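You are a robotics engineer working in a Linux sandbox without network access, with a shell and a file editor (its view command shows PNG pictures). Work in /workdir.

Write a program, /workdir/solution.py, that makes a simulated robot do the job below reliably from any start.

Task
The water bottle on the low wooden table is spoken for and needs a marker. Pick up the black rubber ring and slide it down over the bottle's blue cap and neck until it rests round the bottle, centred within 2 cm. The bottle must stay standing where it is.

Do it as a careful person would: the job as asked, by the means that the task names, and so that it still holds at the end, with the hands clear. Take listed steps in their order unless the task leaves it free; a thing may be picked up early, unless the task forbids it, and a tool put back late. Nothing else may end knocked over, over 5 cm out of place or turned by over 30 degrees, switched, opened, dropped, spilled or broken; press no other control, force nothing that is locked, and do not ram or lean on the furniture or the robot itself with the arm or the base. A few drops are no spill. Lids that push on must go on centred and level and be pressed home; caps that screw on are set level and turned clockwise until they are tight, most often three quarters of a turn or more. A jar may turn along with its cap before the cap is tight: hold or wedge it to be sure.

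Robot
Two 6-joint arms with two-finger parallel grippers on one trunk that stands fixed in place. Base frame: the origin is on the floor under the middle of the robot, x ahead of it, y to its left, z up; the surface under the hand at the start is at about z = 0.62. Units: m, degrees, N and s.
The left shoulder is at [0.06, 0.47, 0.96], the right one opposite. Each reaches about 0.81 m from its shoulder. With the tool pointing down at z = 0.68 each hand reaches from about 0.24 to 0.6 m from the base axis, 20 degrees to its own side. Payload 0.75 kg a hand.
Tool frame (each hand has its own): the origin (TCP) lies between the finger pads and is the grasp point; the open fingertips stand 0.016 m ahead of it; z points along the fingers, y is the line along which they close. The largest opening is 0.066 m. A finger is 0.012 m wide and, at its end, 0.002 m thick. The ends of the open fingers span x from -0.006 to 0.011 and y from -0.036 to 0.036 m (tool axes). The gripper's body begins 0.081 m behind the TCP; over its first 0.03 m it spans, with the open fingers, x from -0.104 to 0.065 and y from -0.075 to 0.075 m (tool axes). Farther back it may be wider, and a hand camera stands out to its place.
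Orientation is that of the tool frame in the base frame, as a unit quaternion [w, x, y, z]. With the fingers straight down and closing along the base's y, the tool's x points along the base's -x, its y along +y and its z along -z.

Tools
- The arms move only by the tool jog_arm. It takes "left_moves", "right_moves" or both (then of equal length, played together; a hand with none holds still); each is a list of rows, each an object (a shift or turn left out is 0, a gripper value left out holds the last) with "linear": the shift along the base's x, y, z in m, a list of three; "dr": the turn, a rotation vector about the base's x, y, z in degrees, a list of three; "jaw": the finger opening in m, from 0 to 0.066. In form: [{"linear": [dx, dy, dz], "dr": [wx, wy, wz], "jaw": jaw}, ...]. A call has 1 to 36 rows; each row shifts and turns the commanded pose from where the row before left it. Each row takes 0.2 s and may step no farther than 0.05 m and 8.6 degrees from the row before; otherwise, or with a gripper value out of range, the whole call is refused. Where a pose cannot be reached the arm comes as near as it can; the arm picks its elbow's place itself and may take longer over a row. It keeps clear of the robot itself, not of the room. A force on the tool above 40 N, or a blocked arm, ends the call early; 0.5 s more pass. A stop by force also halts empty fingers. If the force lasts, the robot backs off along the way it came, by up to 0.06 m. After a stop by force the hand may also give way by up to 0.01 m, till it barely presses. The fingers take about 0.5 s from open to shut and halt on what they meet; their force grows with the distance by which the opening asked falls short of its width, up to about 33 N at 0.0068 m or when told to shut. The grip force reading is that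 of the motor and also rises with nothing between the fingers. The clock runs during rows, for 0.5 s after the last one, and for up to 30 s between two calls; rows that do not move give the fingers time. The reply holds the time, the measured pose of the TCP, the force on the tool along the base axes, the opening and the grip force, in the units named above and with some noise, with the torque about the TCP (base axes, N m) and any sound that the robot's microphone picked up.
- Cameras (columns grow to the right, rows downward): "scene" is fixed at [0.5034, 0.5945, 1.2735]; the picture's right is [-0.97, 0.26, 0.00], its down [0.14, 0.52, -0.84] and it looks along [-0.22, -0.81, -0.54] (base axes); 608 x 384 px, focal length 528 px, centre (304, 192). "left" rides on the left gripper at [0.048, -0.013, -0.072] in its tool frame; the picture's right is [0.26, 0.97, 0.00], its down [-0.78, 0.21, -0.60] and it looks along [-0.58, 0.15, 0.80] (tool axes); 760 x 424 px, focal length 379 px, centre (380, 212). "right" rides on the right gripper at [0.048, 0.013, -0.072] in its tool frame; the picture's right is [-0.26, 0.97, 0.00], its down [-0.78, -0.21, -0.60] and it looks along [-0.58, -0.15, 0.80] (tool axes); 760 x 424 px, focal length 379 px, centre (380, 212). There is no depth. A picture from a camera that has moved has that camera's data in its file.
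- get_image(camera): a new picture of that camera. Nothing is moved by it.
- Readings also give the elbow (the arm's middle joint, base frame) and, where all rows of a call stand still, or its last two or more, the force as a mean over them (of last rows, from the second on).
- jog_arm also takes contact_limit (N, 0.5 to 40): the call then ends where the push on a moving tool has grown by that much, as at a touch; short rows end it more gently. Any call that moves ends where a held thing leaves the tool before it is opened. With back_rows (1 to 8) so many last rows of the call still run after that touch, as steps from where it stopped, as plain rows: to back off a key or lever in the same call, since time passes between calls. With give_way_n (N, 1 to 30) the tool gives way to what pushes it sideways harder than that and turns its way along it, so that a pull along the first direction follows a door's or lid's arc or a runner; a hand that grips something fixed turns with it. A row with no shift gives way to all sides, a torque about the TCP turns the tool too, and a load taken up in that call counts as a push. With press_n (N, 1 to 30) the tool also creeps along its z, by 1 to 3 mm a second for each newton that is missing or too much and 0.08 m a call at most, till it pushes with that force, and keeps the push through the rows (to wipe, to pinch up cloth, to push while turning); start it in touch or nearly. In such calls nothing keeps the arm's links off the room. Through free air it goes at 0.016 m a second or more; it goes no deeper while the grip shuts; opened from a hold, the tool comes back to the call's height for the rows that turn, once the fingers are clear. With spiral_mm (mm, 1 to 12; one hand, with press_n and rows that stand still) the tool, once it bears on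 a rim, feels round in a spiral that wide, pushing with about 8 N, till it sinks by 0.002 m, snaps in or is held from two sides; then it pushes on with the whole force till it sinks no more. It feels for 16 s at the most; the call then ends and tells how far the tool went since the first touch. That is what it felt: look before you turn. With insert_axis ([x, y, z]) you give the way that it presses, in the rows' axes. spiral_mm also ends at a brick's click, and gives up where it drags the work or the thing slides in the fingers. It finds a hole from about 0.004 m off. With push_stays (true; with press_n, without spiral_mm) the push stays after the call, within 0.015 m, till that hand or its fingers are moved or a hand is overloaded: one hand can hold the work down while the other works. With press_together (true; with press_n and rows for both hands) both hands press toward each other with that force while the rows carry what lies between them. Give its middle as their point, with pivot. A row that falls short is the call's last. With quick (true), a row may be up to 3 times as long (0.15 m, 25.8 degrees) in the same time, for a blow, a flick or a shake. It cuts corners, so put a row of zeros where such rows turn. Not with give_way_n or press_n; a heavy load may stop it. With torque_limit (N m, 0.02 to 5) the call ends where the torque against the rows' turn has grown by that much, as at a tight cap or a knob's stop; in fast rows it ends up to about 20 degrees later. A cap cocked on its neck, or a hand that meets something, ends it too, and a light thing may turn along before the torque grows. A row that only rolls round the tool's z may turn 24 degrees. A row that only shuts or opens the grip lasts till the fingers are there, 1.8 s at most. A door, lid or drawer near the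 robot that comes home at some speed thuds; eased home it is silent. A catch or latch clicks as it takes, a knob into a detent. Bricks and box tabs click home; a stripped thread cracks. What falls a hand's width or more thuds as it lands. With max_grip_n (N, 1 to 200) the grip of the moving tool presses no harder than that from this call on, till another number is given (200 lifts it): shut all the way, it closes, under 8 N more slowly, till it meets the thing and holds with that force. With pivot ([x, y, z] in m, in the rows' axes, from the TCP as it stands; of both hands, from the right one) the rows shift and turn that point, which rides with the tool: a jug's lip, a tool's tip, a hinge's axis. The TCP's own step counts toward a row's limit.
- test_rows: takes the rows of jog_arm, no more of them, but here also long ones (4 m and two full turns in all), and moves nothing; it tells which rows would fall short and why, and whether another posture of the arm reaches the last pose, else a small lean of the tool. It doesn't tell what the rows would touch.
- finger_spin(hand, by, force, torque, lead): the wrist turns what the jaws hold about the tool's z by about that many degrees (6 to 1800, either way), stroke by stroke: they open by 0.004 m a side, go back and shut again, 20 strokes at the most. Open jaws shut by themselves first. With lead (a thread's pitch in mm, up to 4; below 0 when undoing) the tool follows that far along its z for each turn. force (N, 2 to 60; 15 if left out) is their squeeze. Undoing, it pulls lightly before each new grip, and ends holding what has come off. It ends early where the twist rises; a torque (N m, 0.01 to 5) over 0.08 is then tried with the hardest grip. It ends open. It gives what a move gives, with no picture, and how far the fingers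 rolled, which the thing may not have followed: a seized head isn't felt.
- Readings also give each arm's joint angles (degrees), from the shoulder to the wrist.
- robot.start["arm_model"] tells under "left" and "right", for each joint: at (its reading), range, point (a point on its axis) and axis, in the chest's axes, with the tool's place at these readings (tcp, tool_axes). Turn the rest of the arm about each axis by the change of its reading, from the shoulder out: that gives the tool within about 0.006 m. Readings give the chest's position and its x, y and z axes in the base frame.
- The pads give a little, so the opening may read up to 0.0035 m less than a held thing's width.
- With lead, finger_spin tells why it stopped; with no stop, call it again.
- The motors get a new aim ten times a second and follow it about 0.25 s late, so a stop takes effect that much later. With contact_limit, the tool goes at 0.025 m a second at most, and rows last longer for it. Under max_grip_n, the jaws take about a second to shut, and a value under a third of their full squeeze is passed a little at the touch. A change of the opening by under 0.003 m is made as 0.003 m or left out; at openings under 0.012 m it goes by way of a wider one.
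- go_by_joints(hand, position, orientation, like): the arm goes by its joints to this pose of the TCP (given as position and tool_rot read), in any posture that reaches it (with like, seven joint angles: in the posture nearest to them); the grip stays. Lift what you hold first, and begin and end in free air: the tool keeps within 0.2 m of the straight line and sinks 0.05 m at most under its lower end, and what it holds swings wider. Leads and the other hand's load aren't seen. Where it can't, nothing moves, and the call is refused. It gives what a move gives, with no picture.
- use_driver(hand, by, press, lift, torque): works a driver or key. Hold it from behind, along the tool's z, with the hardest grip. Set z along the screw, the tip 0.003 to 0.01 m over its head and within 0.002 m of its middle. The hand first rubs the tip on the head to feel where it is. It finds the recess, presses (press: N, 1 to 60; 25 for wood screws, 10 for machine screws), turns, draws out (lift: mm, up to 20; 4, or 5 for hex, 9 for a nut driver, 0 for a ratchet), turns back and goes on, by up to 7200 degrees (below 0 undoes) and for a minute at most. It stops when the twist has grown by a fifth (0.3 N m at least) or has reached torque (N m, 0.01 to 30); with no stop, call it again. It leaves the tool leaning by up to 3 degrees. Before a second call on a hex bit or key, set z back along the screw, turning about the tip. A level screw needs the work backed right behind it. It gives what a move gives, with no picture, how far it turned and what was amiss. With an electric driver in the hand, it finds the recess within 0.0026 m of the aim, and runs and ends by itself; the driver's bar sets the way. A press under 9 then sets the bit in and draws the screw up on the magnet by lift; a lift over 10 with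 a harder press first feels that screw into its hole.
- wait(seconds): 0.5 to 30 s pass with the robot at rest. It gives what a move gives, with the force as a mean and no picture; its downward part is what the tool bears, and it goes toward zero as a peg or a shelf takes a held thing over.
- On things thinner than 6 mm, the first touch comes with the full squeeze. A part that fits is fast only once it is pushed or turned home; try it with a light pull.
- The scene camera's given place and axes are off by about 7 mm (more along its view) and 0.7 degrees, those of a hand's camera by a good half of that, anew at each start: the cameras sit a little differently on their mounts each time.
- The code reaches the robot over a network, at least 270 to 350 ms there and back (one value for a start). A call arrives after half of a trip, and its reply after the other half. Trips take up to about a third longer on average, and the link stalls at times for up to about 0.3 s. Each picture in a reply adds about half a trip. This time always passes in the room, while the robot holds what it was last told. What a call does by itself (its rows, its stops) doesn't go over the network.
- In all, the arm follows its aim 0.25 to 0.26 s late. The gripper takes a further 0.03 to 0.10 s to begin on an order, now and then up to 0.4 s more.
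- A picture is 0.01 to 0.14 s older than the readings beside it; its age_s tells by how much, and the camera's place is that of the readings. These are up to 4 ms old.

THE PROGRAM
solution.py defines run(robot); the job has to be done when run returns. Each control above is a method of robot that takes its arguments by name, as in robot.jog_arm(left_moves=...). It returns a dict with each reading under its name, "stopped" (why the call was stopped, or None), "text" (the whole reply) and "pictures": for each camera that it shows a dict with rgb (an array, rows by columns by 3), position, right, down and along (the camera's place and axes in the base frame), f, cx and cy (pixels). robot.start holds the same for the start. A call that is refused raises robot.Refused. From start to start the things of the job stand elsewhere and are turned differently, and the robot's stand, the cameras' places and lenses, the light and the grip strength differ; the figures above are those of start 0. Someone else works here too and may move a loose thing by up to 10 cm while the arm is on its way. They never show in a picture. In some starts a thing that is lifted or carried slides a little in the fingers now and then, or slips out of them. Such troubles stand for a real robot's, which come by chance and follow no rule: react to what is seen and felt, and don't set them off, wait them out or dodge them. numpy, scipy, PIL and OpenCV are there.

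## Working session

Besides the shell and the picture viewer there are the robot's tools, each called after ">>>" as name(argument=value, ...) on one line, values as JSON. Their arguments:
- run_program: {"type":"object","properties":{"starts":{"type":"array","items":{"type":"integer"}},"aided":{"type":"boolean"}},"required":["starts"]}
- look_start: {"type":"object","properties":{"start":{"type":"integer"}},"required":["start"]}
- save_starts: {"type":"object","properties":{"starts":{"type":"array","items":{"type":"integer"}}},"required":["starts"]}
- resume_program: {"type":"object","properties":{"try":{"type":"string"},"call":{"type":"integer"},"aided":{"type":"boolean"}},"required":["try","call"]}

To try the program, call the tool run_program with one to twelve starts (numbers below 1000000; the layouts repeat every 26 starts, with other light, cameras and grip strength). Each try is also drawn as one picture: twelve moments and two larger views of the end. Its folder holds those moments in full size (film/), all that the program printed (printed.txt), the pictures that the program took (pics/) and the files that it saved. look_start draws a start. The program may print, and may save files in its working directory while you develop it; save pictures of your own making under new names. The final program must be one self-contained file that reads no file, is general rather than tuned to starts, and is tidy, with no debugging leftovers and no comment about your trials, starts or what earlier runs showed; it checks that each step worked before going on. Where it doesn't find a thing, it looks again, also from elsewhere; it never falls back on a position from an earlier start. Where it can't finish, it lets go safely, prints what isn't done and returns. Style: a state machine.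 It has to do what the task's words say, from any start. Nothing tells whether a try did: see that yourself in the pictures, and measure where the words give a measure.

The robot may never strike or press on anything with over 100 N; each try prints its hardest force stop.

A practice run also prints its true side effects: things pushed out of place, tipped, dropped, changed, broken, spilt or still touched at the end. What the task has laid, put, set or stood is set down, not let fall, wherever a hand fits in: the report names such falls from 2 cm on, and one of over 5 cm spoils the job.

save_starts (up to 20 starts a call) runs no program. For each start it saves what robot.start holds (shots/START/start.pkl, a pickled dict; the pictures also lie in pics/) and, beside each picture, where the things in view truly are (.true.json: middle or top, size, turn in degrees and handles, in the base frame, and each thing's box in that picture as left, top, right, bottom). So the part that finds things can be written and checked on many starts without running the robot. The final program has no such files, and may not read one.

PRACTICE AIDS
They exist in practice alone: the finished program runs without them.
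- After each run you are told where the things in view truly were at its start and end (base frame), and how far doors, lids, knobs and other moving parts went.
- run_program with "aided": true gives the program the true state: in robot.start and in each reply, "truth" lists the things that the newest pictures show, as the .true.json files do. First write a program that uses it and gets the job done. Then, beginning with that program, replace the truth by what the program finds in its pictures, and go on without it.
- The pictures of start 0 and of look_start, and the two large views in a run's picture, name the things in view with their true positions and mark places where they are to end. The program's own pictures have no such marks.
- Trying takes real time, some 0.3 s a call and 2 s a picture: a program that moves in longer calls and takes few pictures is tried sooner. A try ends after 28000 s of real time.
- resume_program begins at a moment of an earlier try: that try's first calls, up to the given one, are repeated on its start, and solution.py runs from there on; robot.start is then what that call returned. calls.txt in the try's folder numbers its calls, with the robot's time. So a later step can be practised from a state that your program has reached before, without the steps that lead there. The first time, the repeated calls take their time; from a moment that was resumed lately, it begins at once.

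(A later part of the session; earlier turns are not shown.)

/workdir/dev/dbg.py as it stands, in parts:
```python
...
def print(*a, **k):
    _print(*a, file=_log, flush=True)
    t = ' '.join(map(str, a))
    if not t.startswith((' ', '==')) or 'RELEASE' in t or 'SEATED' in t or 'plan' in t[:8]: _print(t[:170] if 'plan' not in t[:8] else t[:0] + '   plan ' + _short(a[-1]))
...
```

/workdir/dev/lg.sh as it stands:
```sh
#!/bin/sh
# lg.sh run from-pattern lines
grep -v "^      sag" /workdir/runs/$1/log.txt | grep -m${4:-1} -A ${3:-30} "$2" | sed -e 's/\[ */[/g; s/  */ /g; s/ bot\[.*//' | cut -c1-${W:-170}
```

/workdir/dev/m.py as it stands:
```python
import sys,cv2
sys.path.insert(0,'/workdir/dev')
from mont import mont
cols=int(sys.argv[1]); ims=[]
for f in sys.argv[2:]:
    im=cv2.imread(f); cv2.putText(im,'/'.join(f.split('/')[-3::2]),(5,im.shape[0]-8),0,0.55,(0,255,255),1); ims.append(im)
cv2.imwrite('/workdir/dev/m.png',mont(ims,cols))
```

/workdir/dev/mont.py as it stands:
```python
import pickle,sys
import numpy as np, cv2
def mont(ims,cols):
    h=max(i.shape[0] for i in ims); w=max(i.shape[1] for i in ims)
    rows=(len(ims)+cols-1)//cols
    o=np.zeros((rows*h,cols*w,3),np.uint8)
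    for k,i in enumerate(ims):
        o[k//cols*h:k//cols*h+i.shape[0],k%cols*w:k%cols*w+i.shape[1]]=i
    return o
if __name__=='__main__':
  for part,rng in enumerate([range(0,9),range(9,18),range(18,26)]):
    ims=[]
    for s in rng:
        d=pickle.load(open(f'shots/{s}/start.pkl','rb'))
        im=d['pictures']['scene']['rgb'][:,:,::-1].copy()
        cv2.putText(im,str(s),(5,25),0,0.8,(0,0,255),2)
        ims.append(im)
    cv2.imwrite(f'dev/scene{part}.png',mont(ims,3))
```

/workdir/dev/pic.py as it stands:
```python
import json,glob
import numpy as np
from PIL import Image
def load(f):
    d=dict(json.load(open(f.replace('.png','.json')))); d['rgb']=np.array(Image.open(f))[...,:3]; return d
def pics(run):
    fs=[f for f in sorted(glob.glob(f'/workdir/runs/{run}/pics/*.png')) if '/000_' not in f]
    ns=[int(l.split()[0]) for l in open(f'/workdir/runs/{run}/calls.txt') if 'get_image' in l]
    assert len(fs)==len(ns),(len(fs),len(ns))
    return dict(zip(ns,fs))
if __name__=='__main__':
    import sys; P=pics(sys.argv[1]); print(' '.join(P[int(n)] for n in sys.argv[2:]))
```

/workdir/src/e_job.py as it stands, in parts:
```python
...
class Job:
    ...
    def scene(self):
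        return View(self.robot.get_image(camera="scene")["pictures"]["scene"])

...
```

View /workdir/dev/m.png

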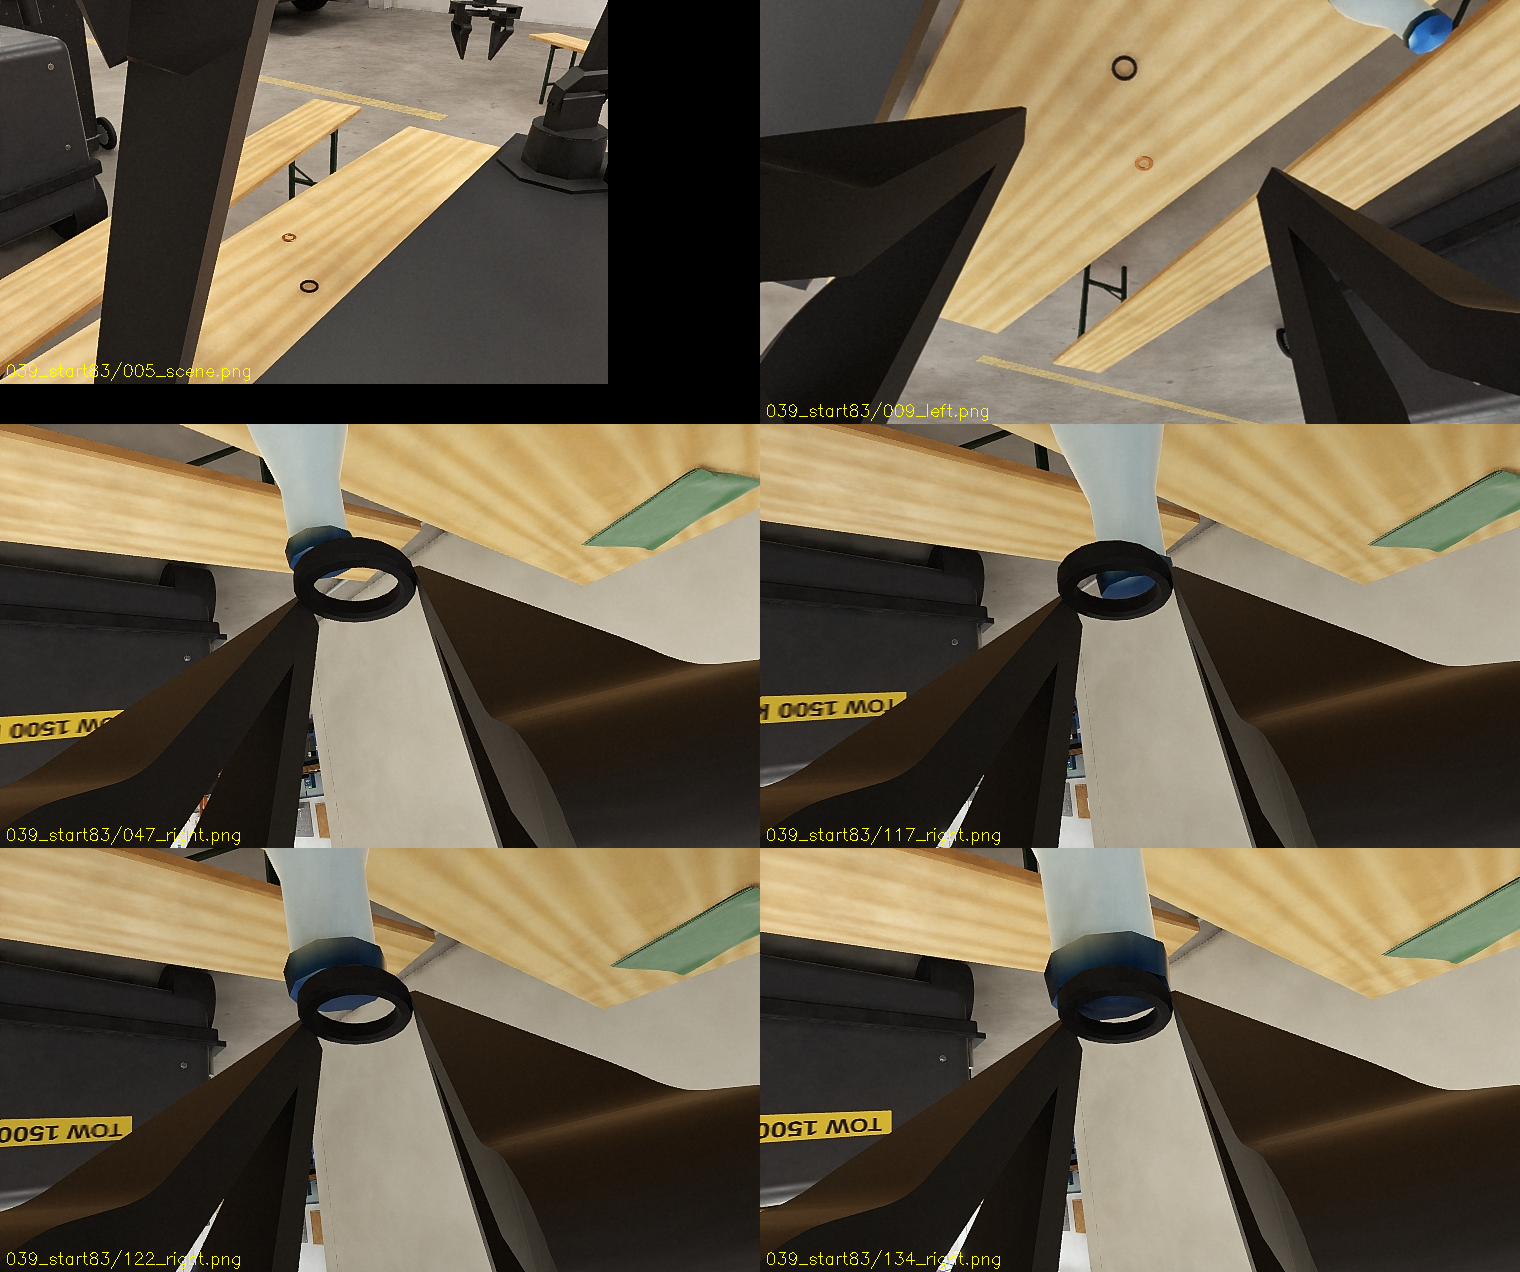

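```bash
cd /workdir; cat runs/039_start83/pics/000_scene.json; echo; ls shots | wc -l; python3 - <<'E'
import json,glob,numpy as np
np.set_printoptions(precision=2,suppress=True)
R=[]
for f in sorted(glob.glob('shots/*/pics/*scene.json')+glob.glob('runs/039*/pics/000_scene.json')):
    d=json.load(open(f)); 
    if 'position' in d: print(f.split('/')[1],np.array(d['position']),np.array(d['along']),round(d['f']))
E
```

```text
{"position": [-0.077, 0.5112, 1.2283], "right": [-0.8104, -0.5858, 0.0], "down": [-0.2727, 0.3772, -0.8851], "along": [0.5185, -0.7173, -0.4655], "f": 527.5, "cx": 304.0, "cy": 192.0, "age_s": 0.05}
26
039_start109 [ 0.68 -0.53  1.23] [-0.48  0.7  -0.53] 408
039_start124 [ 0.72 -0.38  1.3 ] [-0.55  0.59 -0.59] 528
039_start135 [-0.1  -0.43  1.33] [ 0.56  0.6  -0.57] 457
039_start150 [ 0.85 -0.25  1.25] [-0.71  0.48 -0.52] 528
039_start31 [-0.   -0.35  1.46] [ 0.46  0.49 -0.74] 446
039_start46 [ 1.02 -0.57  1.46] [-0.64  0.55 -0.53] 528
039_start57 [ 0.91 -0.2   1.28] [-0.77  0.3  -0.57] 447
039_start72 [ 0.84 -0.25  1.28] [-0.72  0.43 -0.55] 528
039_start83 [-0.08  0.51  1.23] [ 0.52 -0.72 -0.47] 528
039_start98 [ 1.05 -0.24  1.61] [-0.68  0.28 -0.68] 528
0 [0.5  0.59 1.27] [-0.22 -0.81 -0.54] 528
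1 [0.73 0.44 1.35] [-0.51 -0.59 -0.63] 528
10 [0.37 0.56 1.28] [ 0.   -0.83 -0.55] 528
11 [ 0.74 -0.11  1.47] [-0.55  0.35 -0.76] 493
12 [0.72 0.48 1.38] [-0.57 -0.51 -0.65] 528
13 [-0.09 -0.41  1.39] [ 0.56  0.52 -0.65] 528
14 [ 0.88 -0.15  1.27] [-0.76  0.32 -0.56] 528
15 [ 0.8  -0.27  1.39] [-0.54  0.47 -0.7 ] 386
16 [ 0.66 -0.31  1.47] [-0.43  0.4  -0.81] 432
17 [ 0.61 -0.69  1.22] [-0.34  0.81 -0.47] 455
18 [ 1.18 -0.33  1.5 ] [-0.72  0.38 -0.58] 528
19 [ 0.6  -0.29  1.46] [-0.4   0.46 -0.79] 456
2 [ 1.01 -0.63  1.46] [-0.66  0.53 -0.53] 528
20 [ 0.69 -0.33  1.37] [-0.51  0.53 -0.68] 528
21 [-0.08 -0.36  1.37] [ 0.64  0.43 -0.64] 528
22 [ 0.72 -0.47  1.23] [-0.53  0.68 -0.5 ] 528
23 [0.63 0.6  1.35] [-0.54 -0.57 -0.62] 528
24 [0.8  0.16 1.48] [-0.65 -0.   -0.76] 528
25 [0.7  0.54 1.39] [-0.48 -0.65 -0.59] 528
3 [0.67 0.23 1.48] [-0.51 -0.3  -0.81] 528
4 [0.84 0.07 1.24] [-0.8   0.25 -0.54] 452
5 [ 0.67 -0.76  1.61] [-0.32  0.66 -0.68] 528
6 [ 0.78 -0.09  1.37] [-0.57  0.38 -0.72] 467
7 [0.73 0.6  1.29] [-0.57 -0.62 -0.53] 528
8 [ 1.27 -0.51  1.79] [-0.68  0.39 -0.62] 528
9 [-0.11 -0.58  1.6 ] [ 0.38  0.65 -0.66] 528
```

```bash
cd /workdir; W=210 sh dev/lg.sh 039_start109 "== carry" 75
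```

```text
== carry #68 t=111.0 ring[0.324, 0.006, 0.898] t1
 mv #70 l n11 to [455.82 135.42 902.72] err [1.67 -2.85 3.02] dq [-0.29 -0.17 -0.22 0.45 -0.58 -0.16] load [0.07 -0.8 0.09 0.86 0.1 -0.68] F [-6.6, 3.8, 0.9] e1.84 op 25.8
 ring #71 [-1.51 -15.48 98.09] base [451.61 134.98 903.64] n [-0.57 0.61] sh 0.263 sl 0.2 q 0.94 ring[0.454, 0.132, 0.902] t1
 CAP #71 [-9.52 -47.98 146.77] base [459.33 119.56 847.13] n [0.15 -0.07] sh 0.423 sl 24.2 q 0.53 ring[0.454, 0.132, 0.902] t1
== lower #71 t=115.2 ring[0.454, 0.132, 0.902] t1
 mv #72 l n5 to [465.48 112.54 889.71] err [-0.69 2.78 -0.79] dq [0.19 -0.25 0.57 -0.04 -0.02 0. ] load [-0.12 -0.55 -0.47 0.86 0.11 -0.52] F [-16.2, 14.7, -1.8] e1.47 op 25.8
 mv #73 l n2 to [465.46 109.59 890.41] err [-0.76 -0.13 -0.1 ] dq [-0.08 -0.08 0.15 0.04 -0.04 -0.3 ] load [-0.04 -0.47 -0.62 0.78 0.14 -0.22] F [-13.1, 13.2, -1.2] e1.45 op 25.8
 ring #74 [-1.5 -15.48 98.11] base [461.28 109.23 891.19] n [-0.11 -0.02] sh 0.263 sl 0.2 q 0.93 ring[0.464, 0.106, 0.889] t1
 CAP #74 [8.53 -51.84 123.35] base [458.96 119.78 847.11] n [0.63 -0.05] sh -0.214 sl -12.3 q 0.53 ring[0.464, 0.106, 0.889] t1
 mv #75 l n4 to [473.75 106.14 872.81] err [-0.1 -0.58 0.26] dq [-0.02 -0.05 0.06 -0.09 -0.15 0.05] load [-0.01 -0.42 -0.68 0.95 0.29 -0.27] F [-16.6, 12.2, 0.2] e1.36 op 25.8
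 ring #76 [-1.51 -15.48 98.11] base [469.83 105.26 873.74] n [-0.1 0.24] sh 0.263 sl 0.3 q 0.94 ring[0.472, 0.102, 0.872] t0
 CAP #76 [7.88 -44.89 104.96] base [459.82 119.44 847.31] n [0.34 0.08] sh -0.211 sl -12.1 q 0.40 ring[0.472, 0.102, 0.872] t0
== sight #76 t=121.8 ring[0.472, 0.102, 0.872] t0
 mv #77 l n7 to [440.49 137.28 862.91] err [0.4 -0.85 1.28] dq [-0.1 -0.01 -0.24 0.17 0.13 -0. ] load [0.07 -0.41 -0.44 0.78 0.16 -0.46] F [16.3, -14.7, -2.0] e2.12 op 25.8
 ring #78 [-1.5 -15.48 98.13] base [436.29 136.96 863.86] n [-0.53 0.05] sh 0.263 sl 0.3 q 0.92 ring[0.438, 0.134, 0.862] t0
 CAP #78 [-4.82 -7.35 129.85] base [460.35 120.8 848.25] n [-0. 0.] sh -0.185 sl -10.6 q 0.49 ring[0.438, 0.134, 0.862] t0
 mv #79 l n6 to [466.03 116.39 861.41] err [-1.82 1.01 -1.19] dq [0.03 -0.11 0.4 -0.23 0.05 0.27] load [0.03 -0.3 -0.85 0.99 0.11 -0.7 ] F [-16.2, 13.0, -1.8] e1.60 op 25.8
 ring #80 [-1.51 -15.48 98.08] base [462.21 115.99 862.42] n [-0.05 0.05] sh 0.263 sl 0.3 q 0.91 ring[0.464, 0.113, 0.86] t1
 CAP #80 [1.62 -28.48 105.68] base [460.26 119.83 847.65] n [-0. 0.] sh -0.205 sl -11.7 q 0.63 ring[0.464, 0.113, 0.86] t1
 sighted [460.27 119.94 852.02]
== centre #80 t=128.1 ring[0.464, 0.113, 0.86] t1
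 mv #81 l n1 to [466.3 117.82 858.11] err [1.18 -0.98 1.39] dq [-0.01 -0.1 -0.06 0.01 -0.31 0. ] load [0.03 -0.2 -0.79 0.98 0.42 -0.7 ] F [1.8, -3.4, 5.0] e1.61 op 25.8
 mv #82 l n1 to [465.52 120.14 856.51] err [0.31 0.87 0.13] dq [0.03 0.02 -0.09 0.19 0.21 -0.4 ] load [0. -0.23 -0.7 0.79 0.21 -0.3 ] F [9.0, -6.6, 1.9] e1.62 op 25.8
 mv #83 l n1 to [465.86 119.99 855.21] err [0.74 0.18 -1.14] dq [0.09 -0. 0.26 -0.09 -0.51 0.3 ] load [-0.09 -0.23 -0.98 0.88 0.72 -0.6 ] F [10.1, -7.0, 0.8] e1.64 op 25.8
 mv #84 l n1 to [465.1 119.33 855.61] err [0.16 -0.56 1.05] dq [0.07 -0.03 -0.14 -0.3 0.1 0. ] load [-0.15 -0.2 -0.84 1.17 0.62 -0.6 ] F [8.9, -6.9, 0.1] e1.64 op 25.8
 mv #85 l n1 to [464.25 120.84 854.61] err [-0.53 1.03 -0.53] dq [-0.01 -0.01 0.08 0.2 0.18 -0.1 ] load [-0.15 -0.19 -0.93 0.98 0.44 -0.5 ] F [-0.4, 1.6, -0.6] e1.64 op 25.8
 mv #86 l n1 to [464.79 119.9 855.61] err [0.14 -0.19 0.23] dq [-0. 0. -0.05 -0.01 0.01 0. ] load [-0.15 -0.19 -0.88 0.99 0.44 -0.5 ] F [-9.1, 8.9, -4.3] e1.63 op 25.8
== seat_ring #86 t=136.8 ring[0.463, 0.117, 0.854] t1
 mv #87 l n1 to [464.06 119.59 854.1 ] err [-0.22 -0.69 2.14] dq [-0.04 -0.32 0.18 -0.11 -0.2 -0. ] load [-0.11 0.13 -1.06 1.1 0.64 -0.5 ] F [2.9, -3.0, 5.7] e1.64 op 25.8
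 mv #88 l n1 to [463.15 120.48 850.41] err [-0.52 0.57 -1.55] dq [0.01 0.14 0.04 0.01 0.1 0. ] load [-0.12 -0.01 -1.1 1.1 0.54 -0.5 ] F [-11.8, 9.7, 2.3] e1.64 op 25.8
 ring #89 [-1.47 -15.18 96.41] base [458.35 120.42 853.07] n [0.88 -0.6 ] sh 0.263 sl 0.3 q 0.68 ring[0.461, 0.117, 0.85] t0
 mv #90 l n1 to [464.61 119.68 858.11] err [-0.29 0.61 -4.92] dq [0. 0.67 -0.28 0.1 0.31 0. ] load [-0.12 -0.69 -0.81 1. 0.23 -0.5 ] F [3.5, -3.7, -7.3] e1.63 op 25.8
== sight #90 t=142.1 ring[0.463, 0.116, 0.857] t1
 mv #91 l n5 to [442.55 136.27 865.91] err [2.06 -1.36 3.93] dq [0.02 -0.23 -0.35 0.02 -0.06 -0.01] load [-0.13 -0.46 -0.46 1.08 0.29 -0.6 ] F [16.8, -13.3, -2.0] e2.06 op 25.8
 mv #92 l n2 to [439.65 138.01 863.51] err [-0.74 0.24 1.53] dq [-0.1 -0.29 0.18 0.21 0.04 -0.21] load [0. -0.17 -0.64 0.89 0.19 -0.4 ] F [3.1, -2.1, 5.6] e2.09 op 25.8
 ring #93 [-1.5 -15.11 96.84] base [435.2 137.57 865.58] n [0.21 -0.26] sh 0.263 sl 0.3 q 0.89 ring[0.438, 0.135, 0.863] t1
 CAP #93 [-5.64 -6.6 130.86] base [460.54 120.15 848.23] n [-0. 0.] sh 0.406 sl 23.3 q 0.49 ring[0.438, 0.135, 0.863] t1
 mv #94 l n6 to [467.83 115.46 860.31] err [-0.77 0.64 -1.13] dq [-0.01 0.12 -0.03 0.04 0.28 0.17] load [0. -0.29 -0.61 0.88 -0.09 -0.4 ] F [-16.0, 12.5, -0.1] e1.51 op 25.8
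 ring #95 [-1.5 -15.11 96.88] base [463.26 115.1 862.66] n [0.49 -0.39] sh 0.263 sl 0.3 q 0.88 ring[0.466, 0.112, 0.86] t1
 CAP #95 [1.65 -29.09 103.81] base [460.07 119.59 847.73] n [-0. 0.] sh -0.209 sl -12.0 q 0.60 ring[0.466, 0.112, 0.86] t1
 sighted [460.14 119.67 852.1 ]
== centre #95 t=148.7 ring[0.466, 0.112, 0.86] t1
 mv #96 l n1 to [467.25 117.91 858.01] err [0.61 0.08 -2.29] dq [0.08 0.3 -0.09 -0.1 -0.11 0.2 ] load [-0.08 -0.6 -0.52 0.98 0.02 -0.6 ] F [17.9, -15.2, -2.2] e1.53 op 25.8
 mv #97 l n1 to [466. 118.62 856.51] err [-0.08 -0.26 0.07] dq [0. -0.07 0.13 -0.1 -0.19 0.1 ] load [-0.09 -0.52 -0.65 1.08 0.21 -0.7 ] F [6.3, -5.2, -0.4] e1.55 op 25.8
 mv #98 l n1 to [464.95 119.56 854.71] err [-0.73 0.43 -1.24] dq [-0.02 -0.01 0.25 0. -0.13 0. ] load [-0.09 -0.51 -0.91 1.08 0.34 -0.7 ] F [12.1, -9.8, 1.3] e1.57 op 25.8
 mv #99 l n1 to [465.58 118.81 856.01] err [0.22 -0.58 0.9 ] dq [0.01 -0.03 -0.11 -0.12 0.03 0.1 ] load [-0.12 -0.48 -0.79 1.2 0.32 -0.8 ] F [1.0, -1.6, -2.3] e1.56 op 25.8
 mv #100 l n1 to [465.68 118.9 856.01] err [0.1 -0.26 0.25] dq [-0.02 0. -0.05 0. -0. -0.1 ] load [-0.1 -0.49 -0.79 1.2 0.32 -0.7 ] F [3.2, -4.5, -1.7] e1.56 op 25.8
 mv #101 l n1 to [465.68 118.9 856.01] err [0.07 -0.29 0.26] dq [-0.02 -0. -0.05 -0. 0. -0.1 ] load [-0.1 -0.49 -0.79 1.2 0.32 -0.6 ] F [6.9, -5.5, -1.1] e1.56 op 25.8
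 mv #102 l n1 to [465.68 118.9 856.01] err [0.07 -0.3 0.26] dq [-0.02 0. -0.05 0. 0. 0. ] load [-0.1 -0.49 -0.79 1.2 0.32 -0.6 ] F [6.9, -5.2, -0.4] e1.56 op 25.8
== seat_ring #102 t=158.8 ring[0.464, 0.116, 0.855] t0
 mv #103 l n1 to [466.43 119.56 855.3 ] err [1.39 0.02 4.63] dq [-0.02 -0.5 0. 0.33 -0.09 -0.1 ] load [-0.09 0.01 -0.79 0.87 0.41 -0.5 ] F [-0.1, 1.0, 4.8] e1.56 op 25.8
 mv #104 l n1 to [465.5 120.16 850.51] err [-0.2 0.01 -0.19] dq [-0.01 0.03 -0.03 -0. 0.07 0. ] load [-0.07 -0.02 -0.77 0.87 0.34 -0.5 ] F [-8.0, 6.3, 3.6] e1.56 op 25.8
 ring #105 [-1.49 -14.98 96.53] base [460.85 120.02 852.85] n [1.23 -1.01] sh 0.263 sl 0.3 q 0.74 ring[0.464, 0.117, 0.85] t0
 mv #106 l n1 to [465.92 119.56 857.81] err [-1.12 0.68 -3.97] dq [-0.01 0.42 0. -0.04 0.2 0. ] load [-0.07 -0.43 -0.77 0.91 0.14 -0.5 ] F [11.6, -9.6, -4.0] e1.56 op 25.8
== sight #106 t=163.9 ring[0.464, 0.116, 0.857] t1
 mv #107 l n5 to [442.83 135.27 863.01] err [1.5 -1.94 2.29] dq [-0.07 -0.02 -0.4 0.03 -0.07 -0.16] load [0.03 -0.42 -0.37 0.98 0.21 -0.4 ] F [16.8, -13.8, -2.4] e2.00 op 25.8
 mv #108 l n2 to [442.32 136.61 862. ] err [1.01 -0.66 1.28] dq [-0.04 -0.06 -0.14 0.15 -0.11 -0.16] load [0.06 -0.37 -0.23 0.87 0.25 -0.4 ] F [7.3, -7.3, 0.3] e2.01 op 25.8
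 ring #109 [-1.52 -14.93 96.41] base [437.48 136.42 864.4 ] n [0.45 -0.56] sh 0.263 sl 0.3 q 0.83 ring[0.44, 0.133, 0.861] t1
 CAP #109 [-5.56 -7.1 127.35] base [460.34 120.41 848.39] n [-0. 0.] sh 0.415 sl 23.8 q 0.49 ring[0.44, 0.133, 0.861] t1
 mv #110 l n6 to [468.29 116.28 859.01] err [-0.84 1.75 -2.27] dq [0.1 -0.09 0.6 -0.05 -0.32 0.33] load [-0.04 -0.28 -0.84 0.88 0.56 -0.5 ] F [-17.1, 13.4, -1.0] e1.48 op 25.8
 mv #111 l n2 to [468.18 114.96 860.61] err [-0.95 0.45 -0.66] dq [-0.01 -0.08 0.27 -0.05 -0.05 -0.07] load [-0.03 -0.2 -1.1 0.88 0.62 -0.43] F [-15.5, 13.5, -1.2] e1.46 op 25.8
 ring #112 [-1.52 -14.95 96.48] base [463.28 114.94 863.13] n [0.88 -0.63] sh 0.263 sl 0.3 q 0.86 ring[0.466, 0.112, 0.86] t1
 CAP #112 [1.78 -29.2 103.87] base [460.09 119.59 847.74] n [0. 0.] sh -0.217 sl -12.4 q 0.62 ring[0.466, 0.112, 0.86] t1
 sighted [460.13 119.72 852.14]
== centre #112 t=171.7 ring[0.466, 0.112, 0.86] t1
 mv #113 l n1 to [468.5 116.8 861.31] err [1.5 -0.64 0.72] dq [0.09 0.34 -0.77 -0.1 0.51 0.1 ] load [-0.12 -0.55 -0.34 0.98 0.11 -0.53] F [15.3, -13.8, -1.0] e1.45 op 25.8
 mv #114 l n1 to [465.16 119.19 855.11] err [-1.28 0.65 -0.9 ] dq [-0.01 -0.33 0.79 -0.1 -0.6 0.2 ] load [-0.12 -0.22 -1.13 1.08 0.71 -0.73] F [-6.4, 4.2, 2.2] e1.51 op 25.8
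 mv #115 l n1 to [466.29 118.69 858.11] err [0.58 -0.39 2.5 ] dq [-0.02 -0.01 -0.49 0.1 0.52 -0.1 ] load [-0.09 -0.21 -0.63 0.97 0.19 -0.63] F [-8.8, 5.4, -2.9] e1.48 op 25.8
 mv #116 l n1 to [465.9 119.17 853.41] err [0.19 -0.02 -1.13] dq [0.01 0.13 -0.01 0. -0.09 0. ] load [-0.1 -0.34 -0.64 0.97 0.28 -0.63] F [-8.6, 8.2, 0.5] e1.48 op 25.8
 mv #117 l n1 to [465.79 119.71 853.31] err [0.16 0.37 0.2 ] dq [0.01 0. -0.05 0.1 0.1 0. ] load [-0.1 -0.34 -0.65 0.87 0.18 -0.63] F [-5.9, 5.1, -1.6] e1.48 op 25.8
 mv #118 l n1 to [465.58 119.62 853.52] err [-0.05 0.18 0.14] dq [0.02 -0.01 -0.02 -0.01 0.08 0. ] load [-0.12 -0.33 -0.62 0.88 0.1 -0.63] F [-7.8, 6.7, -3.8] e1.48 op 25.8
== seat_ring #118 t=181.5 ring[0.464, 0.117, 0.853] t1
 mv #119 l n1 to [466.23 118.74 853.11] err [0.99 -1.13 2.61] dq [0. -0.31 0.09 -0.1 -0.41 0. ] load [-0.12 -0.02 -0.71 0.98 0.52 -0.63] F [1.2, -1.4, 4.3] e1.48 op 25.8
 mv #120 l n1 to [465.15 119.31 850.32] err [-0.65 0.22 -0.21] dq [-0.02 -0.05 0.13 -0.01 0.02 0. ] load [-0.1 0.03 -0.84 0.98 0.5 -0.63] F [-2.4, 1.3, 5.3] e1.49 op 25.8
 ring #121 [-1.51 -14.86 96.22] base [460.74 119.32 853.32] n [1.88 -1.36] sh 0.263 sl 0.3 q 0.70 ring[0.464, 0.116, 0.85] t0
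 RELEASE miss [0.17 -0.48 0.8 ] seatings 3 q [-39.5 49.46 58.79 -4.1 66.39 1.9 ]
```

```bash
cd /workdir; W=210 sh dev/lg.sh 039_start109 "RELEASE" 16; python3 dev/m.py 2 $(python3 dev/pic.py 039_start109 78 80 89 112 121 128)
```

```text
 RELEASE miss [0.17 -0.48 0.8 ] seatings 3 q [-39.5 49.46 58.79 -4.1 66.39 1.9 ]
== release #121 t=184.2 ring[0.464, 0.116, 0.85] t0
 jaw (0.029599999999999998,) 0.0292 0.1 ring[0.465, 0.117, 0.85] t0
 jaw (0.0327,) 0.032 0.1 ring[0.474, 0.123, 0.835] t80
 jaw (0.0358,) 0.0357 0.0 ring[0.454, 0.273, 0.623] t0
 jaw (0.0389,) 0.0388 0.0 ring[0.454, 0.273, 0.623] t0
 jaw (0.05,) 0.0496 0.1 ring[0.454, 0.273, 0.623] t0
== verify #126 t=194.7 ring[0.454, 0.273, 0.623] t0
 mv #127 l n5 to [460.23 120.49 864.43] err [-2.8 -0.99 -7.35] dq [-0.31 0.7 0.15 0.09 -0.06 -0.16] load [-0.06 -0.69 -0.86 0.9 0.25 -0.63] F [0.0, 2.0, -8.5] e1.45 op 49.6
 SEATED [16.58 -9.58 -64.8 ] in tool [-11.94 3.05 66.44] normal [-29.72 6.62] q 0.26 ring[0.454, 0.273, 0.623] t0
Setback: the ring is not on the cap.
== recover #129 t=198.7 ring[0.454, 0.273, 0.623] t0
 mv #130 l n5 to [461.27 120.03 901.33] err [0.99 -0.4 1.33] dq [0.04 -0.04 -0.17 -0.01 -0.06 -0.3 ] load [-0.09 -0.65 -0.69 0.78 0.31 -0.29] F [-0.4, 0.4, -8.1] e1.27 op 49.6
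== survey #130 t=201.9 ring[0.454, 0.273, 0.623] t0
 mv #132 l n21 to [288.94 619.38 978.08] err [-1.21 -0.66 8.1 ] dq [0.16 -1.01 -0.63 -0.16 1.12 0.09] load [-0.26 0.36 -0.07 0.95 -0.91 -0.51] F [-7.7, -6.7, -5.4] e1.63 op 49.6
== search #133 t=207.7 ring[0.454, 0.273, 0.623] t0
 jaw (0.066,) 0.0656 0.1 ring[0.454, 0.273, 0.623] t0Traceback (most recent call last):
  File "/workdir/dev/pic.py", line 12, in <module>
    import sys; P=pics(sys.argv[1]); print(' '.join(P[int(n)] for n in sys.argv[2:]))
                                           ~~~~~~~~^^^^^^^^^^^^^^^^^^^^^^^^^^^^^^^^^
  File "/workdir/dev/pic.py", line 12, in <genexpr>
    import sys; P=pics(sys.argv[1]); print(' '.join(P[int(n)] for n in sys.argv[2:]))
                                                    ~^^^^^^^^
KeyError: 128
Traceback (most recent call last):
  File "/workdir/dev/m.py", line 7, in <module>
    cv2.imwrite('/workdir/dev/m.png',mont(ims,cols))
                                     ~~~~^^^^^^^^^^
  File "/workdir/dev/mont.py", line 4, in mont
    h=max(i.shape[0] for i in ims); w=max(i.shape[1] for i in ims)
ValueError: max() iterable argument is empty
```

View /workdir/dev/m.png

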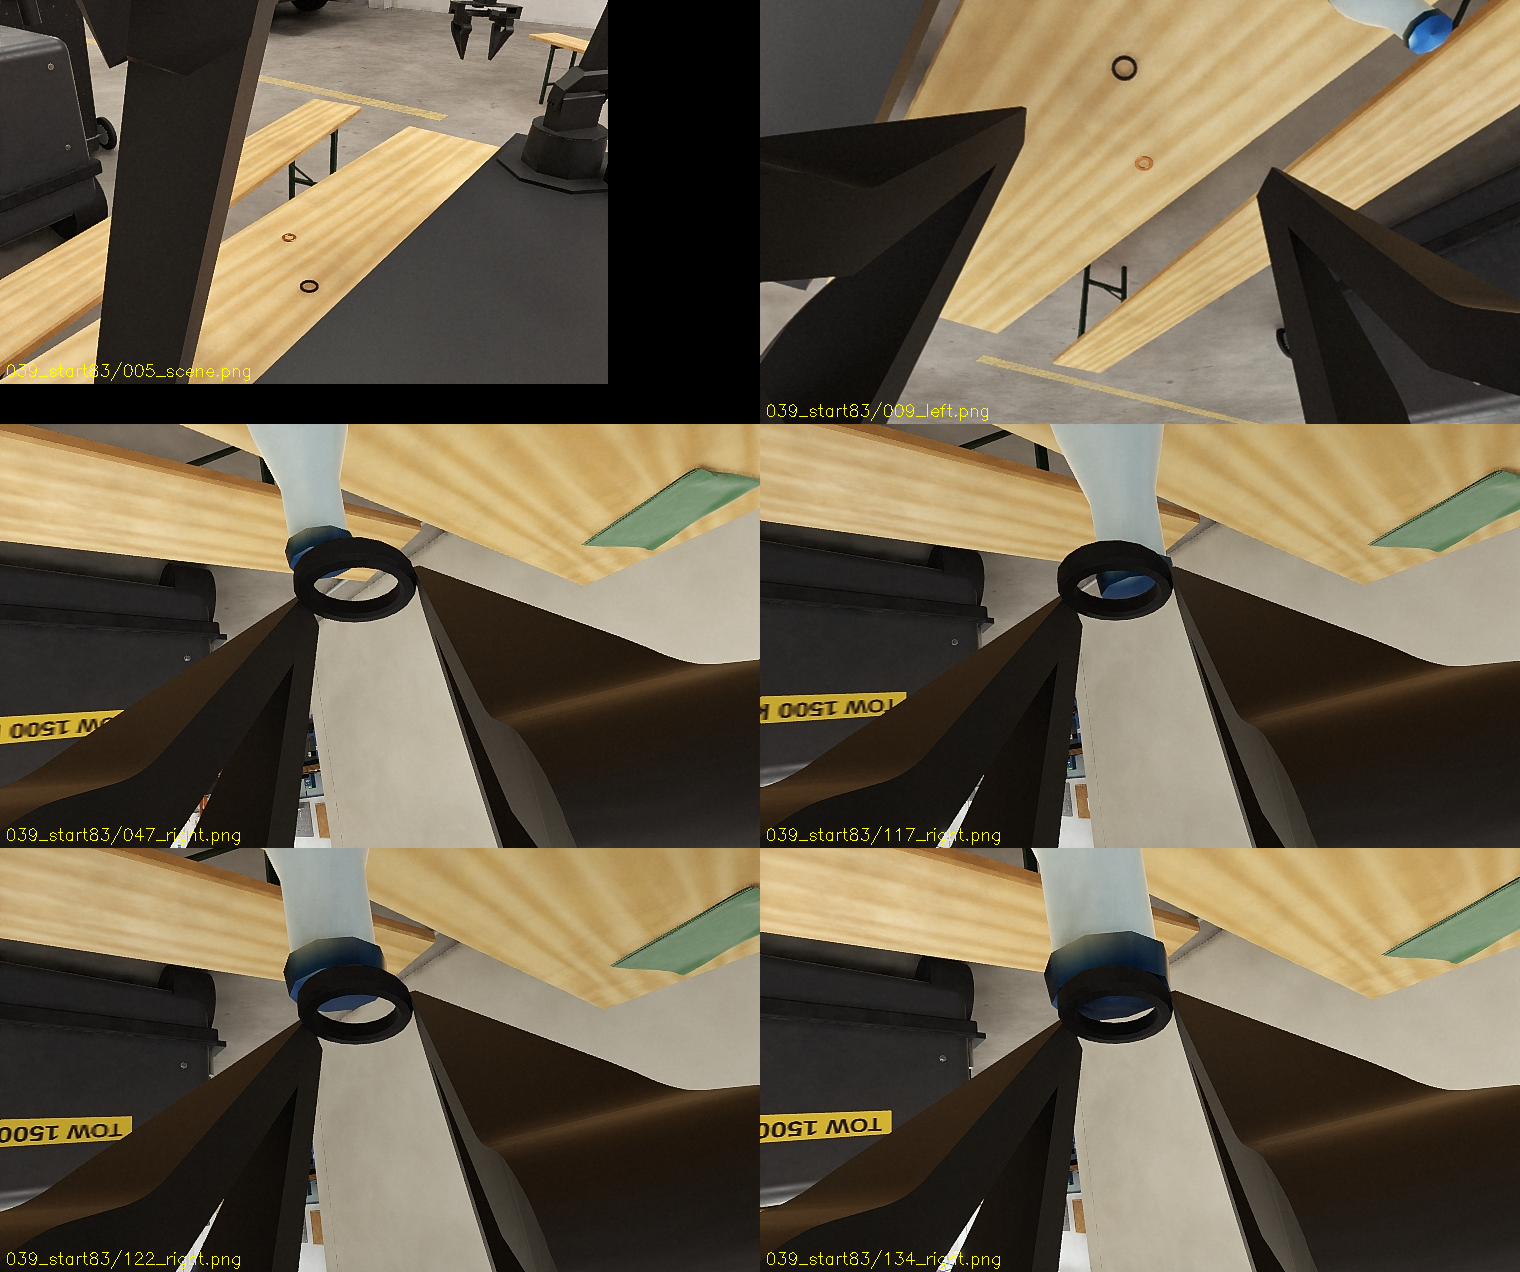

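```bash
cd /workdir; cat > dev/crop.py <<'E'
import sys,cv2,numpy as np
sys.path.insert(0,'/workdir/dev')
from pic import pics
from mont import mont
run=sys.argv[1]; cx,cy=map(int,sys.argv[2].split(',')); P=pics(run); ims=[]
for n in sys.argv[3:]:
    im=cv2.imread(P[int(n)])[max(cy-110,0):cy+90,cx-100:cx+100]
    im=np.clip(255*(im/255.)**0.6,0,255).astype(np.uint8)
    im=cv2.resize(im,None,fx=2.5,fy=2.5,interpolation=cv2.INTER_CUBIC); cv2.putText(im,n,(5,20),0,0.7,(0,0,255),2); ims.append(im)
cv2.imwrite('/workdir/dev/m.png',mont(ims,3))
E
python3 dev/crop.py 039_start109 374,150 78 80 89 105 112 121
```

```text
(no output)
```

View /workdir/dev/m.png

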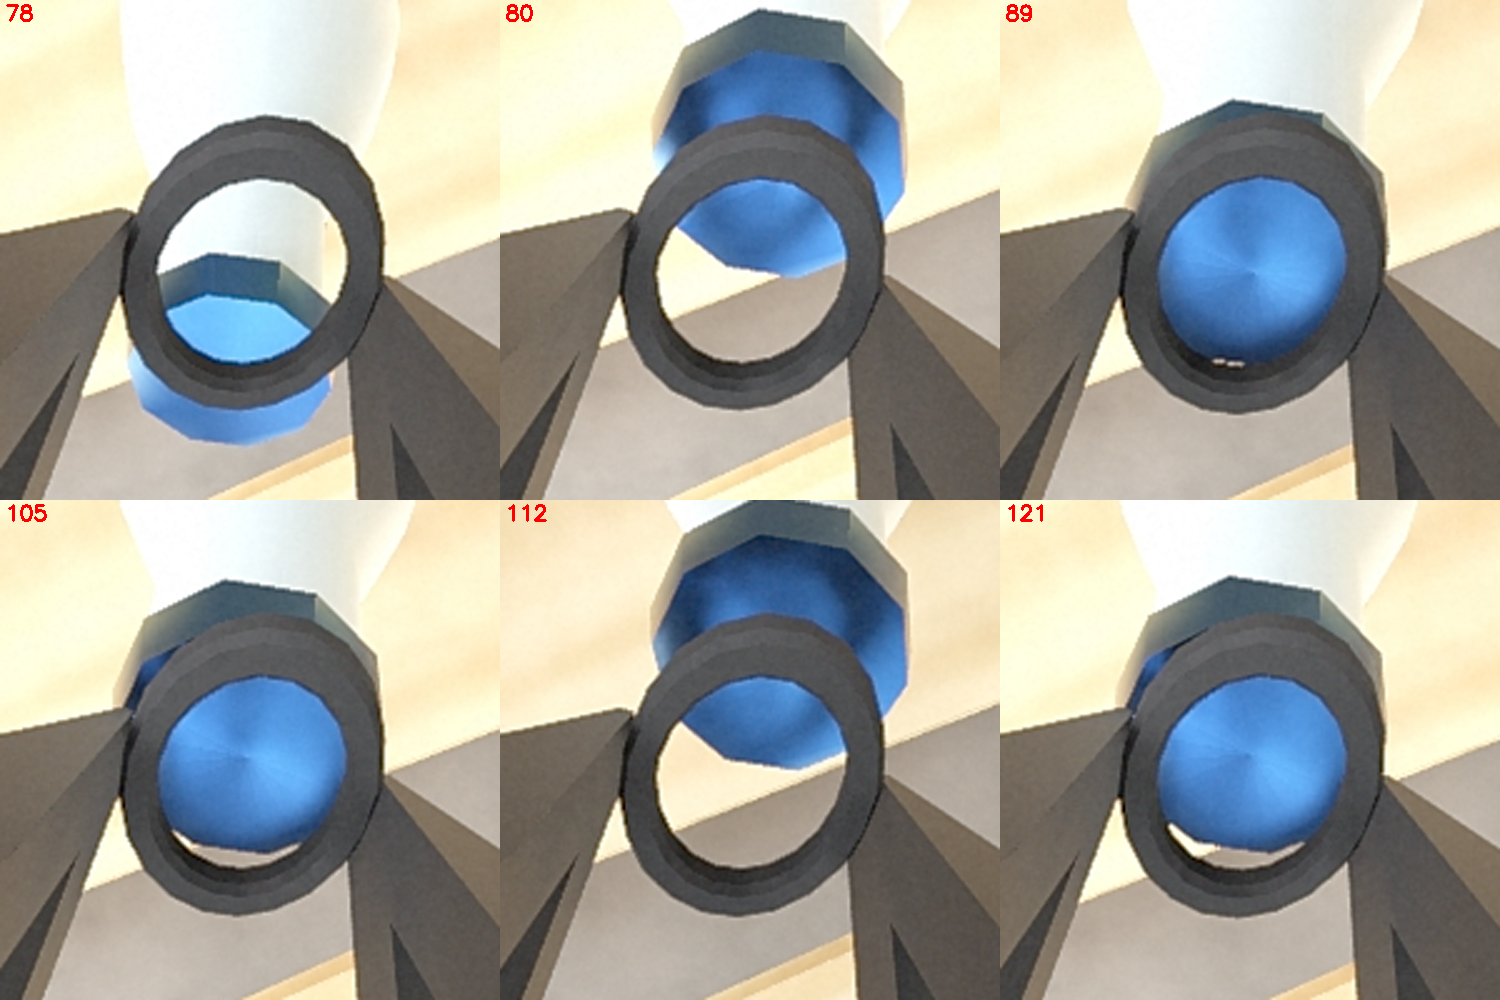

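```bash
cd /workdir; for r in 039_start57 039_start98 039_start72 039_start135 032_start14 032_start12; do echo "--- $r"; grep -v "^      sag" runs/$r/log.txt | grep -B14 -A8 "RELEASE" | grep -v "^   mv" | sed -e 's/\[ */[/g; s/  */ /g' | cut -c1-190; done
```

```text
--- 039_start57
 sighted [457.69 120.52 848.7 ]
== centre #95 t=152.6 ring[0.468, 0.109, 0.861] t1 bot[0.462, 0.117] t0
== seat_ring #102 t=163.5 ring[0.463, 0.117, 0.852] t1 bot[0.462, 0.117] t0
 ring #106 [-2.03 -17.2 99.44] base [457.59 120.05 849.61] n [2.37 -2.55] sh 0.290 sl -1.0 q 0.44 ring[0.463, 0.117, 0.85] t1 bot[0.462, 0.117] t0
 RELEASE miss [0.19 0.08 1.04] seatings 2 q [-39.56 57.02 44.9 -3.78 82.21 0.9 ]
== release #106 t=167.8 ring[0.463, 0.117, 0.85] t1 bot[0.462, 0.117] t0
 jaw (0.029599999999999998,) 0.0292 0.3 ring[0.463, 0.118, 0.85] t1 bot[0.462, 0.117] t0
 jaw (0.0327,) 0.032 0.0 ring[0.464, 0.119, 0.849] t6 bot[0.462, 0.116] t0
 jaw (0.0358,) 0.036 0.6 ring[0.464, 0.121, 0.848] t20 bot[0.462, 0.117] t0
 jaw (0.039099999999999996,) 0.0391 0.2 ring[0.464, 0.121, 0.848] t21 bot[0.462, 0.117] t0
 jaw (0.05,) 0.0503 0.2 ring[0.464, 0.121, 0.848] t21 bot[0.462, 0.117] t0
== verify #111 t=178.0 ring[0.464, 0.121, 0.848] t21 bot[0.462, 0.117] t0
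--- 039_start98
 ring #35 [4.11 -15.12 92.36] base [497.17 93.49 867.58] n [-0.13 -0.27] sh 0.284 sl 4.9 q 0.93 ring[0.502, 0.091, 0.861] t1 bot[0.499, 0.095] t0
 CAP #35 [6.86 -28.98 99.45] base [494.08 97.37 852.57] n [0. -0.] sh -0.046 sl -2.7 q 0.63 ring[0.502, 0.091, 0.861] t1 bot[0.499, 0.095] t0
 sighted [494.19 97.42 856.92]
== centre #35 t=60.0 ring[0.502, 0.091, 0.861] t1 bot[0.499, 0.095] t0
== seat_ring #42 t=70.2 ring[0.5, 0.094, 0.858] t1 bot[0.499, 0.095] t0
 ring #44 [4.13 -15.15 92.47] base [494.09 97.32 856.79] n [1.15 -1.15] sh 0.284 sl 4.9 q 0.69 ring[0.499, 0.095, 0.85] t2 bot[0.499, 0.095] t0
 RELEASE miss [-0.23 -0.18 -0.02] seatings 1 q [-39.6 55.22 48.42 -3.9 65.54 2.2 ]
== release #44 t=71.7 ring[0.499, 0.095, 0.85] t2 bot[0.499, 0.095] t0
 jaw (0.029599999999999998,) 0.0299 0.6 ring[0.499, 0.095, 0.85] t0 bot[0.499, 0.095] t0
 jaw (0.033,) 0.0329 0.2 ring[0.498, 0.095, 0.85] t0 bot[0.499, 0.095] t0
 jaw (0.0361,) 0.0358 0.1 ring[0.497, 0.094, 0.848] t17 bot[0.499, 0.095] t0
 jaw (0.0392,) 0.0389 0.1 ring[0.497, 0.094, 0.848] t17 bot[0.499, 0.095] t0
 jaw (0.05,) 0.0499 0.1 ring[0.497, 0.094, 0.848] t17 bot[0.499, 0.095] t0
== verify #49 t=81.7 ring[0.497, 0.094, 0.848] t17 bot[0.499, 0.095] t0
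--- 039_start72
 CAP #59 [-6.4 -8.86 120.94] base [489.44 94.69 852.15] n [0. -0.] sh -0.026 sl -1.5 q 0.54 ring[0.477, 0.114, 0.861] t1 bot[0.499, 0.095] t0
 ring #61 [-0.67 -18. 88.86] base [492.8 89.31 866.34] n [0.68 -1.58] sh 0.291 sl 2.1 q 0.88 ring[0.504, 0.09, 0.859] t1 bot[0.499, 0.095] t0
 CAP #61 [2.34 -32.42 94.94] base [488.68 94.26 851.77] n [0. -0.] sh -0.047 sl -2.7 q 0.65 ring[0.504, 0.09, 0.859] t1 bot[0.499, 0.095] t0
 sighted [488.81 94.34 856.14]
== centre #61 t=95.7 ring[0.504, 0.09, 0.859] t1 bot[0.499, 0.095] t0
== seat_ring #66 t=104.0 ring[0.5, 0.095, 0.854] t1 bot[0.499, 0.095] t0
 ring #68 [-0.66 -18.01 88.72] base [488.75 94.7 857.13] n [2.06 -2.54] sh 0.291 sl 2.1 q 0.75 ring[0.5, 0.095, 0.85] t1 bot[0.499, 0.095] t0
 RELEASE miss [0.2 0.18 0.85] seatings 2 q [-39.6 56.97 45.16 -3.7 68.78 2.3 ]
== release #68 t=105.5 ring[0.5, 0.095, 0.85] t1 bot[0.499, 0.095] t0
 jaw (0.029599999999999998,) 0.0295 1.7 ring[0.5, 0.096, 0.85] t0 bot[0.499, 0.095] t0
 jaw (0.0327,) 0.0328 0.3 ring[0.5, 0.096, 0.849] t1 bot[0.499, 0.095] t0
 jaw (0.0359,) 0.0356 0.5 ring[0.5, 0.096, 0.848] t10 bot[0.499, 0.095] t0
 jaw (0.039,) 0.0389 0.0 ring[0.5, 0.096, 0.848] t12 bot[0.499, 0.095] t0
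 jaw (0.05,) 0.0497 0.1 ring[0.5, 0.096, 0.848] t12 bot[0.499, 0.095] t0
== verify #73 t=115.5 ring[0.5, 0.096, 0.848] t12 bot[0.499, 0.095] t0
--- 039_start135
== seat_ring #104 t=165.3 ring[0.463, 0.117, 0.854] t2 bot[0.462, 0.117] t0
 ring #107 [-0.65 -13.69 82.81] base [452.39 125.22 865.75] n [1.48 -1.16] sh 0.267 sl 2.1 q 0.61 ring[0.462, 0.118, 0.85] t2 bot[0.462, 0.117] t0
 RELEASE miss [0.55 0.07 1.08] seatings 2 q [-39.36 50.01 57.43 -4.19 68.57 0.9 ]
== release #107 t=168.0 ring[0.462, 0.118, 0.85] t2 bot[0.462, 0.117] t0
 jaw (0.029599999999999998,) 0.0299 1.4 ring[0.462, 0.118, 0.85] t0 bot[0.462, 0.117] t0
 jaw (0.033,) 0.033 0.3 ring[0.462, 0.118, 0.849] t2 bot[0.462, 0.117] t0
 jaw (0.0361,) 0.0361 0.1 ring[0.462, 0.119, 0.848] t12 bot[0.462, 0.117] t0
 jaw (0.0392,) 0.039 0.1 ring[0.462, 0.119, 0.848] t12 bot[0.462, 0.117] t0
 jaw (0.05,) 0.05 0.0 ring[0.462, 0.119, 0.848] t12 bot[0.462, 0.117] t0
== verify #112 t=178.2 ring[0.462, 0.119, 0.848] t12 bot[0.462, 0.117] t0
--- 032_start14
 CAP #70 [5.82 -27.19 102.12] base [494.84 109.48 847.03] n [0. -0.] sh 0.203 sl 11.7 q 0.59 ring[0.497, 0.097, 0.861] t0 bot[0.496, 0.101] t0
 sighted [494.92 109.59 851.34]
== centre #70 t=106.5 ring[0.497, 0.097, 0.861] t0 bot[0.496, 0.101] t0
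== seat_ring #78 t=117.4 ring[0.497, 0.101, 0.854] t1 bot[0.496, 0.101] t0
 ring #80 [1.69 -13.78 93.19] base [494.81 110.32 852.25] n [1.48 -0.74] sh 0.272 sl -2.1 q 0.63 ring[0.496, 0.101, 0.85] t1 bot[0.496, 0.101] t0
 RELEASE miss [-0.05 0.33 0.81] seatings 3 q [-39.16 53.06 53.27 -1.39 62.95 -0.7 ]
== release #80 t=118.8 ring[0.496, 0.101, 0.85] t1 bot[0.496, 0.101] t0
 jaw (0.029599999999999998,) 0.0301 1.4 ring[0.496, 0.101, 0.85] t1 bot[0.496, 0.101] t0
 jaw (0.0332,) 0.0332 0.5 ring[0.496, 0.101, 0.85] t0 bot[0.496, 0.101] t0
 jaw (0.0363,) 0.0363 0.1 ring[0.498, 0.104, 0.847] t22 bot[0.496, 0.101] t0
 jaw (0.0394,) 0.0391 0.0 ring[0.498, 0.104, 0.847] t22 bot[0.496, 0.101] t0
 jaw (0.066,) 0.066 0.1 ring[0.498, 0.104, 0.847] t22 bot[0.496, 0.101] t0
== verify #85 t=128.8 ring[0.498, 0.104, 0.847] t22 bot[0.496, 0.101] t0
--- 032_start12
 ring #57 [1.97 -16.91 97.37] base [305.33 195.88 860.34] n [-0.27 0.94] sh 0.293 sl 2.9 q 0.91 ring[0.306, 0.196, 0.862] t0 bot[0.324, 0.18] t0
 CAP #57 [-5.11 -9.68 124.31] base [320.45 177.47 844.19] n [0. 0.] sh -0.217 sl -12.4 q 0.39 ring[0.306, 0.196, 0.862] t0 bot[0.324, 0.18] t0
 ring #60 [1.96 -16.92 97.41] base [324.79 168.51 860.23] n [-0.15 0.63] sh 0.293 sl 2.9 q 0.91 ring[0.326, 0.169, 0.862] t1 bot[0.324, 0.18] t0
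 CAP #60 [11.43 -32.62 106.33] base [324.06 179.74 843.22] n [0. 0.] sh -0.223 sl -12.8 q 0.59 ring[0.326, 0.169, 0.862] t1 bot[0.324, 0.18] t0
 sighted [323.03 179.09 847.8 ]
== centre #60 t=87.0 ring[0.326, 0.169, 0.862] t1 bot[0.324, 0.18] t0
== seat_ring #63 t=91.8 ring[0.325, 0.178, 0.857] t2 bot[0.324, 0.18] t0
 ring #65 [1.99 -16.94 97.48] base [323.16 179.06 848.87] n [1.13 -0.79] sh 0.293 sl 2.9 q 0.53 ring[0.324, 0.179, 0.851] t2 bot[0.324, 0.18] t0
 RELEASE miss [0.14 0.13 0.88] seatings 2 q [-49.4 28.45 95.07 3.8 55.46 -5. ]
== release #65 t=93.1 ring[0.324, 0.179, 0.851] t2 bot[0.324, 0.18] t0
 jaw (0.029599999999999998,) 0.0295 0.8 ring[0.324, 0.179, 0.85] t0 bot[0.324, 0.18] t0
 jaw (0.0327,) 0.0326 0.6 ring[0.324, 0.179, 0.85] t0 bot[0.324, 0.18] t0
 jaw (0.0358,) 0.0355 0.1 ring[0.324, 0.178, 0.847] t18 bot[0.324, 0.18] t0
 jaw (0.0389,) 0.0386 0.0 ring[0.324, 0.178, 0.847] t18 bot[0.324, 0.18] t0
 jaw (0.066,) 0.0655 0.0 ring[0.324, 0.178, 0.847] t18 bot[0.324, 0.18] t0
== verify #70 t=103.1 ring[0.324, 0.178, 0.847] t18 bot[0.324, 0.18] t0
```

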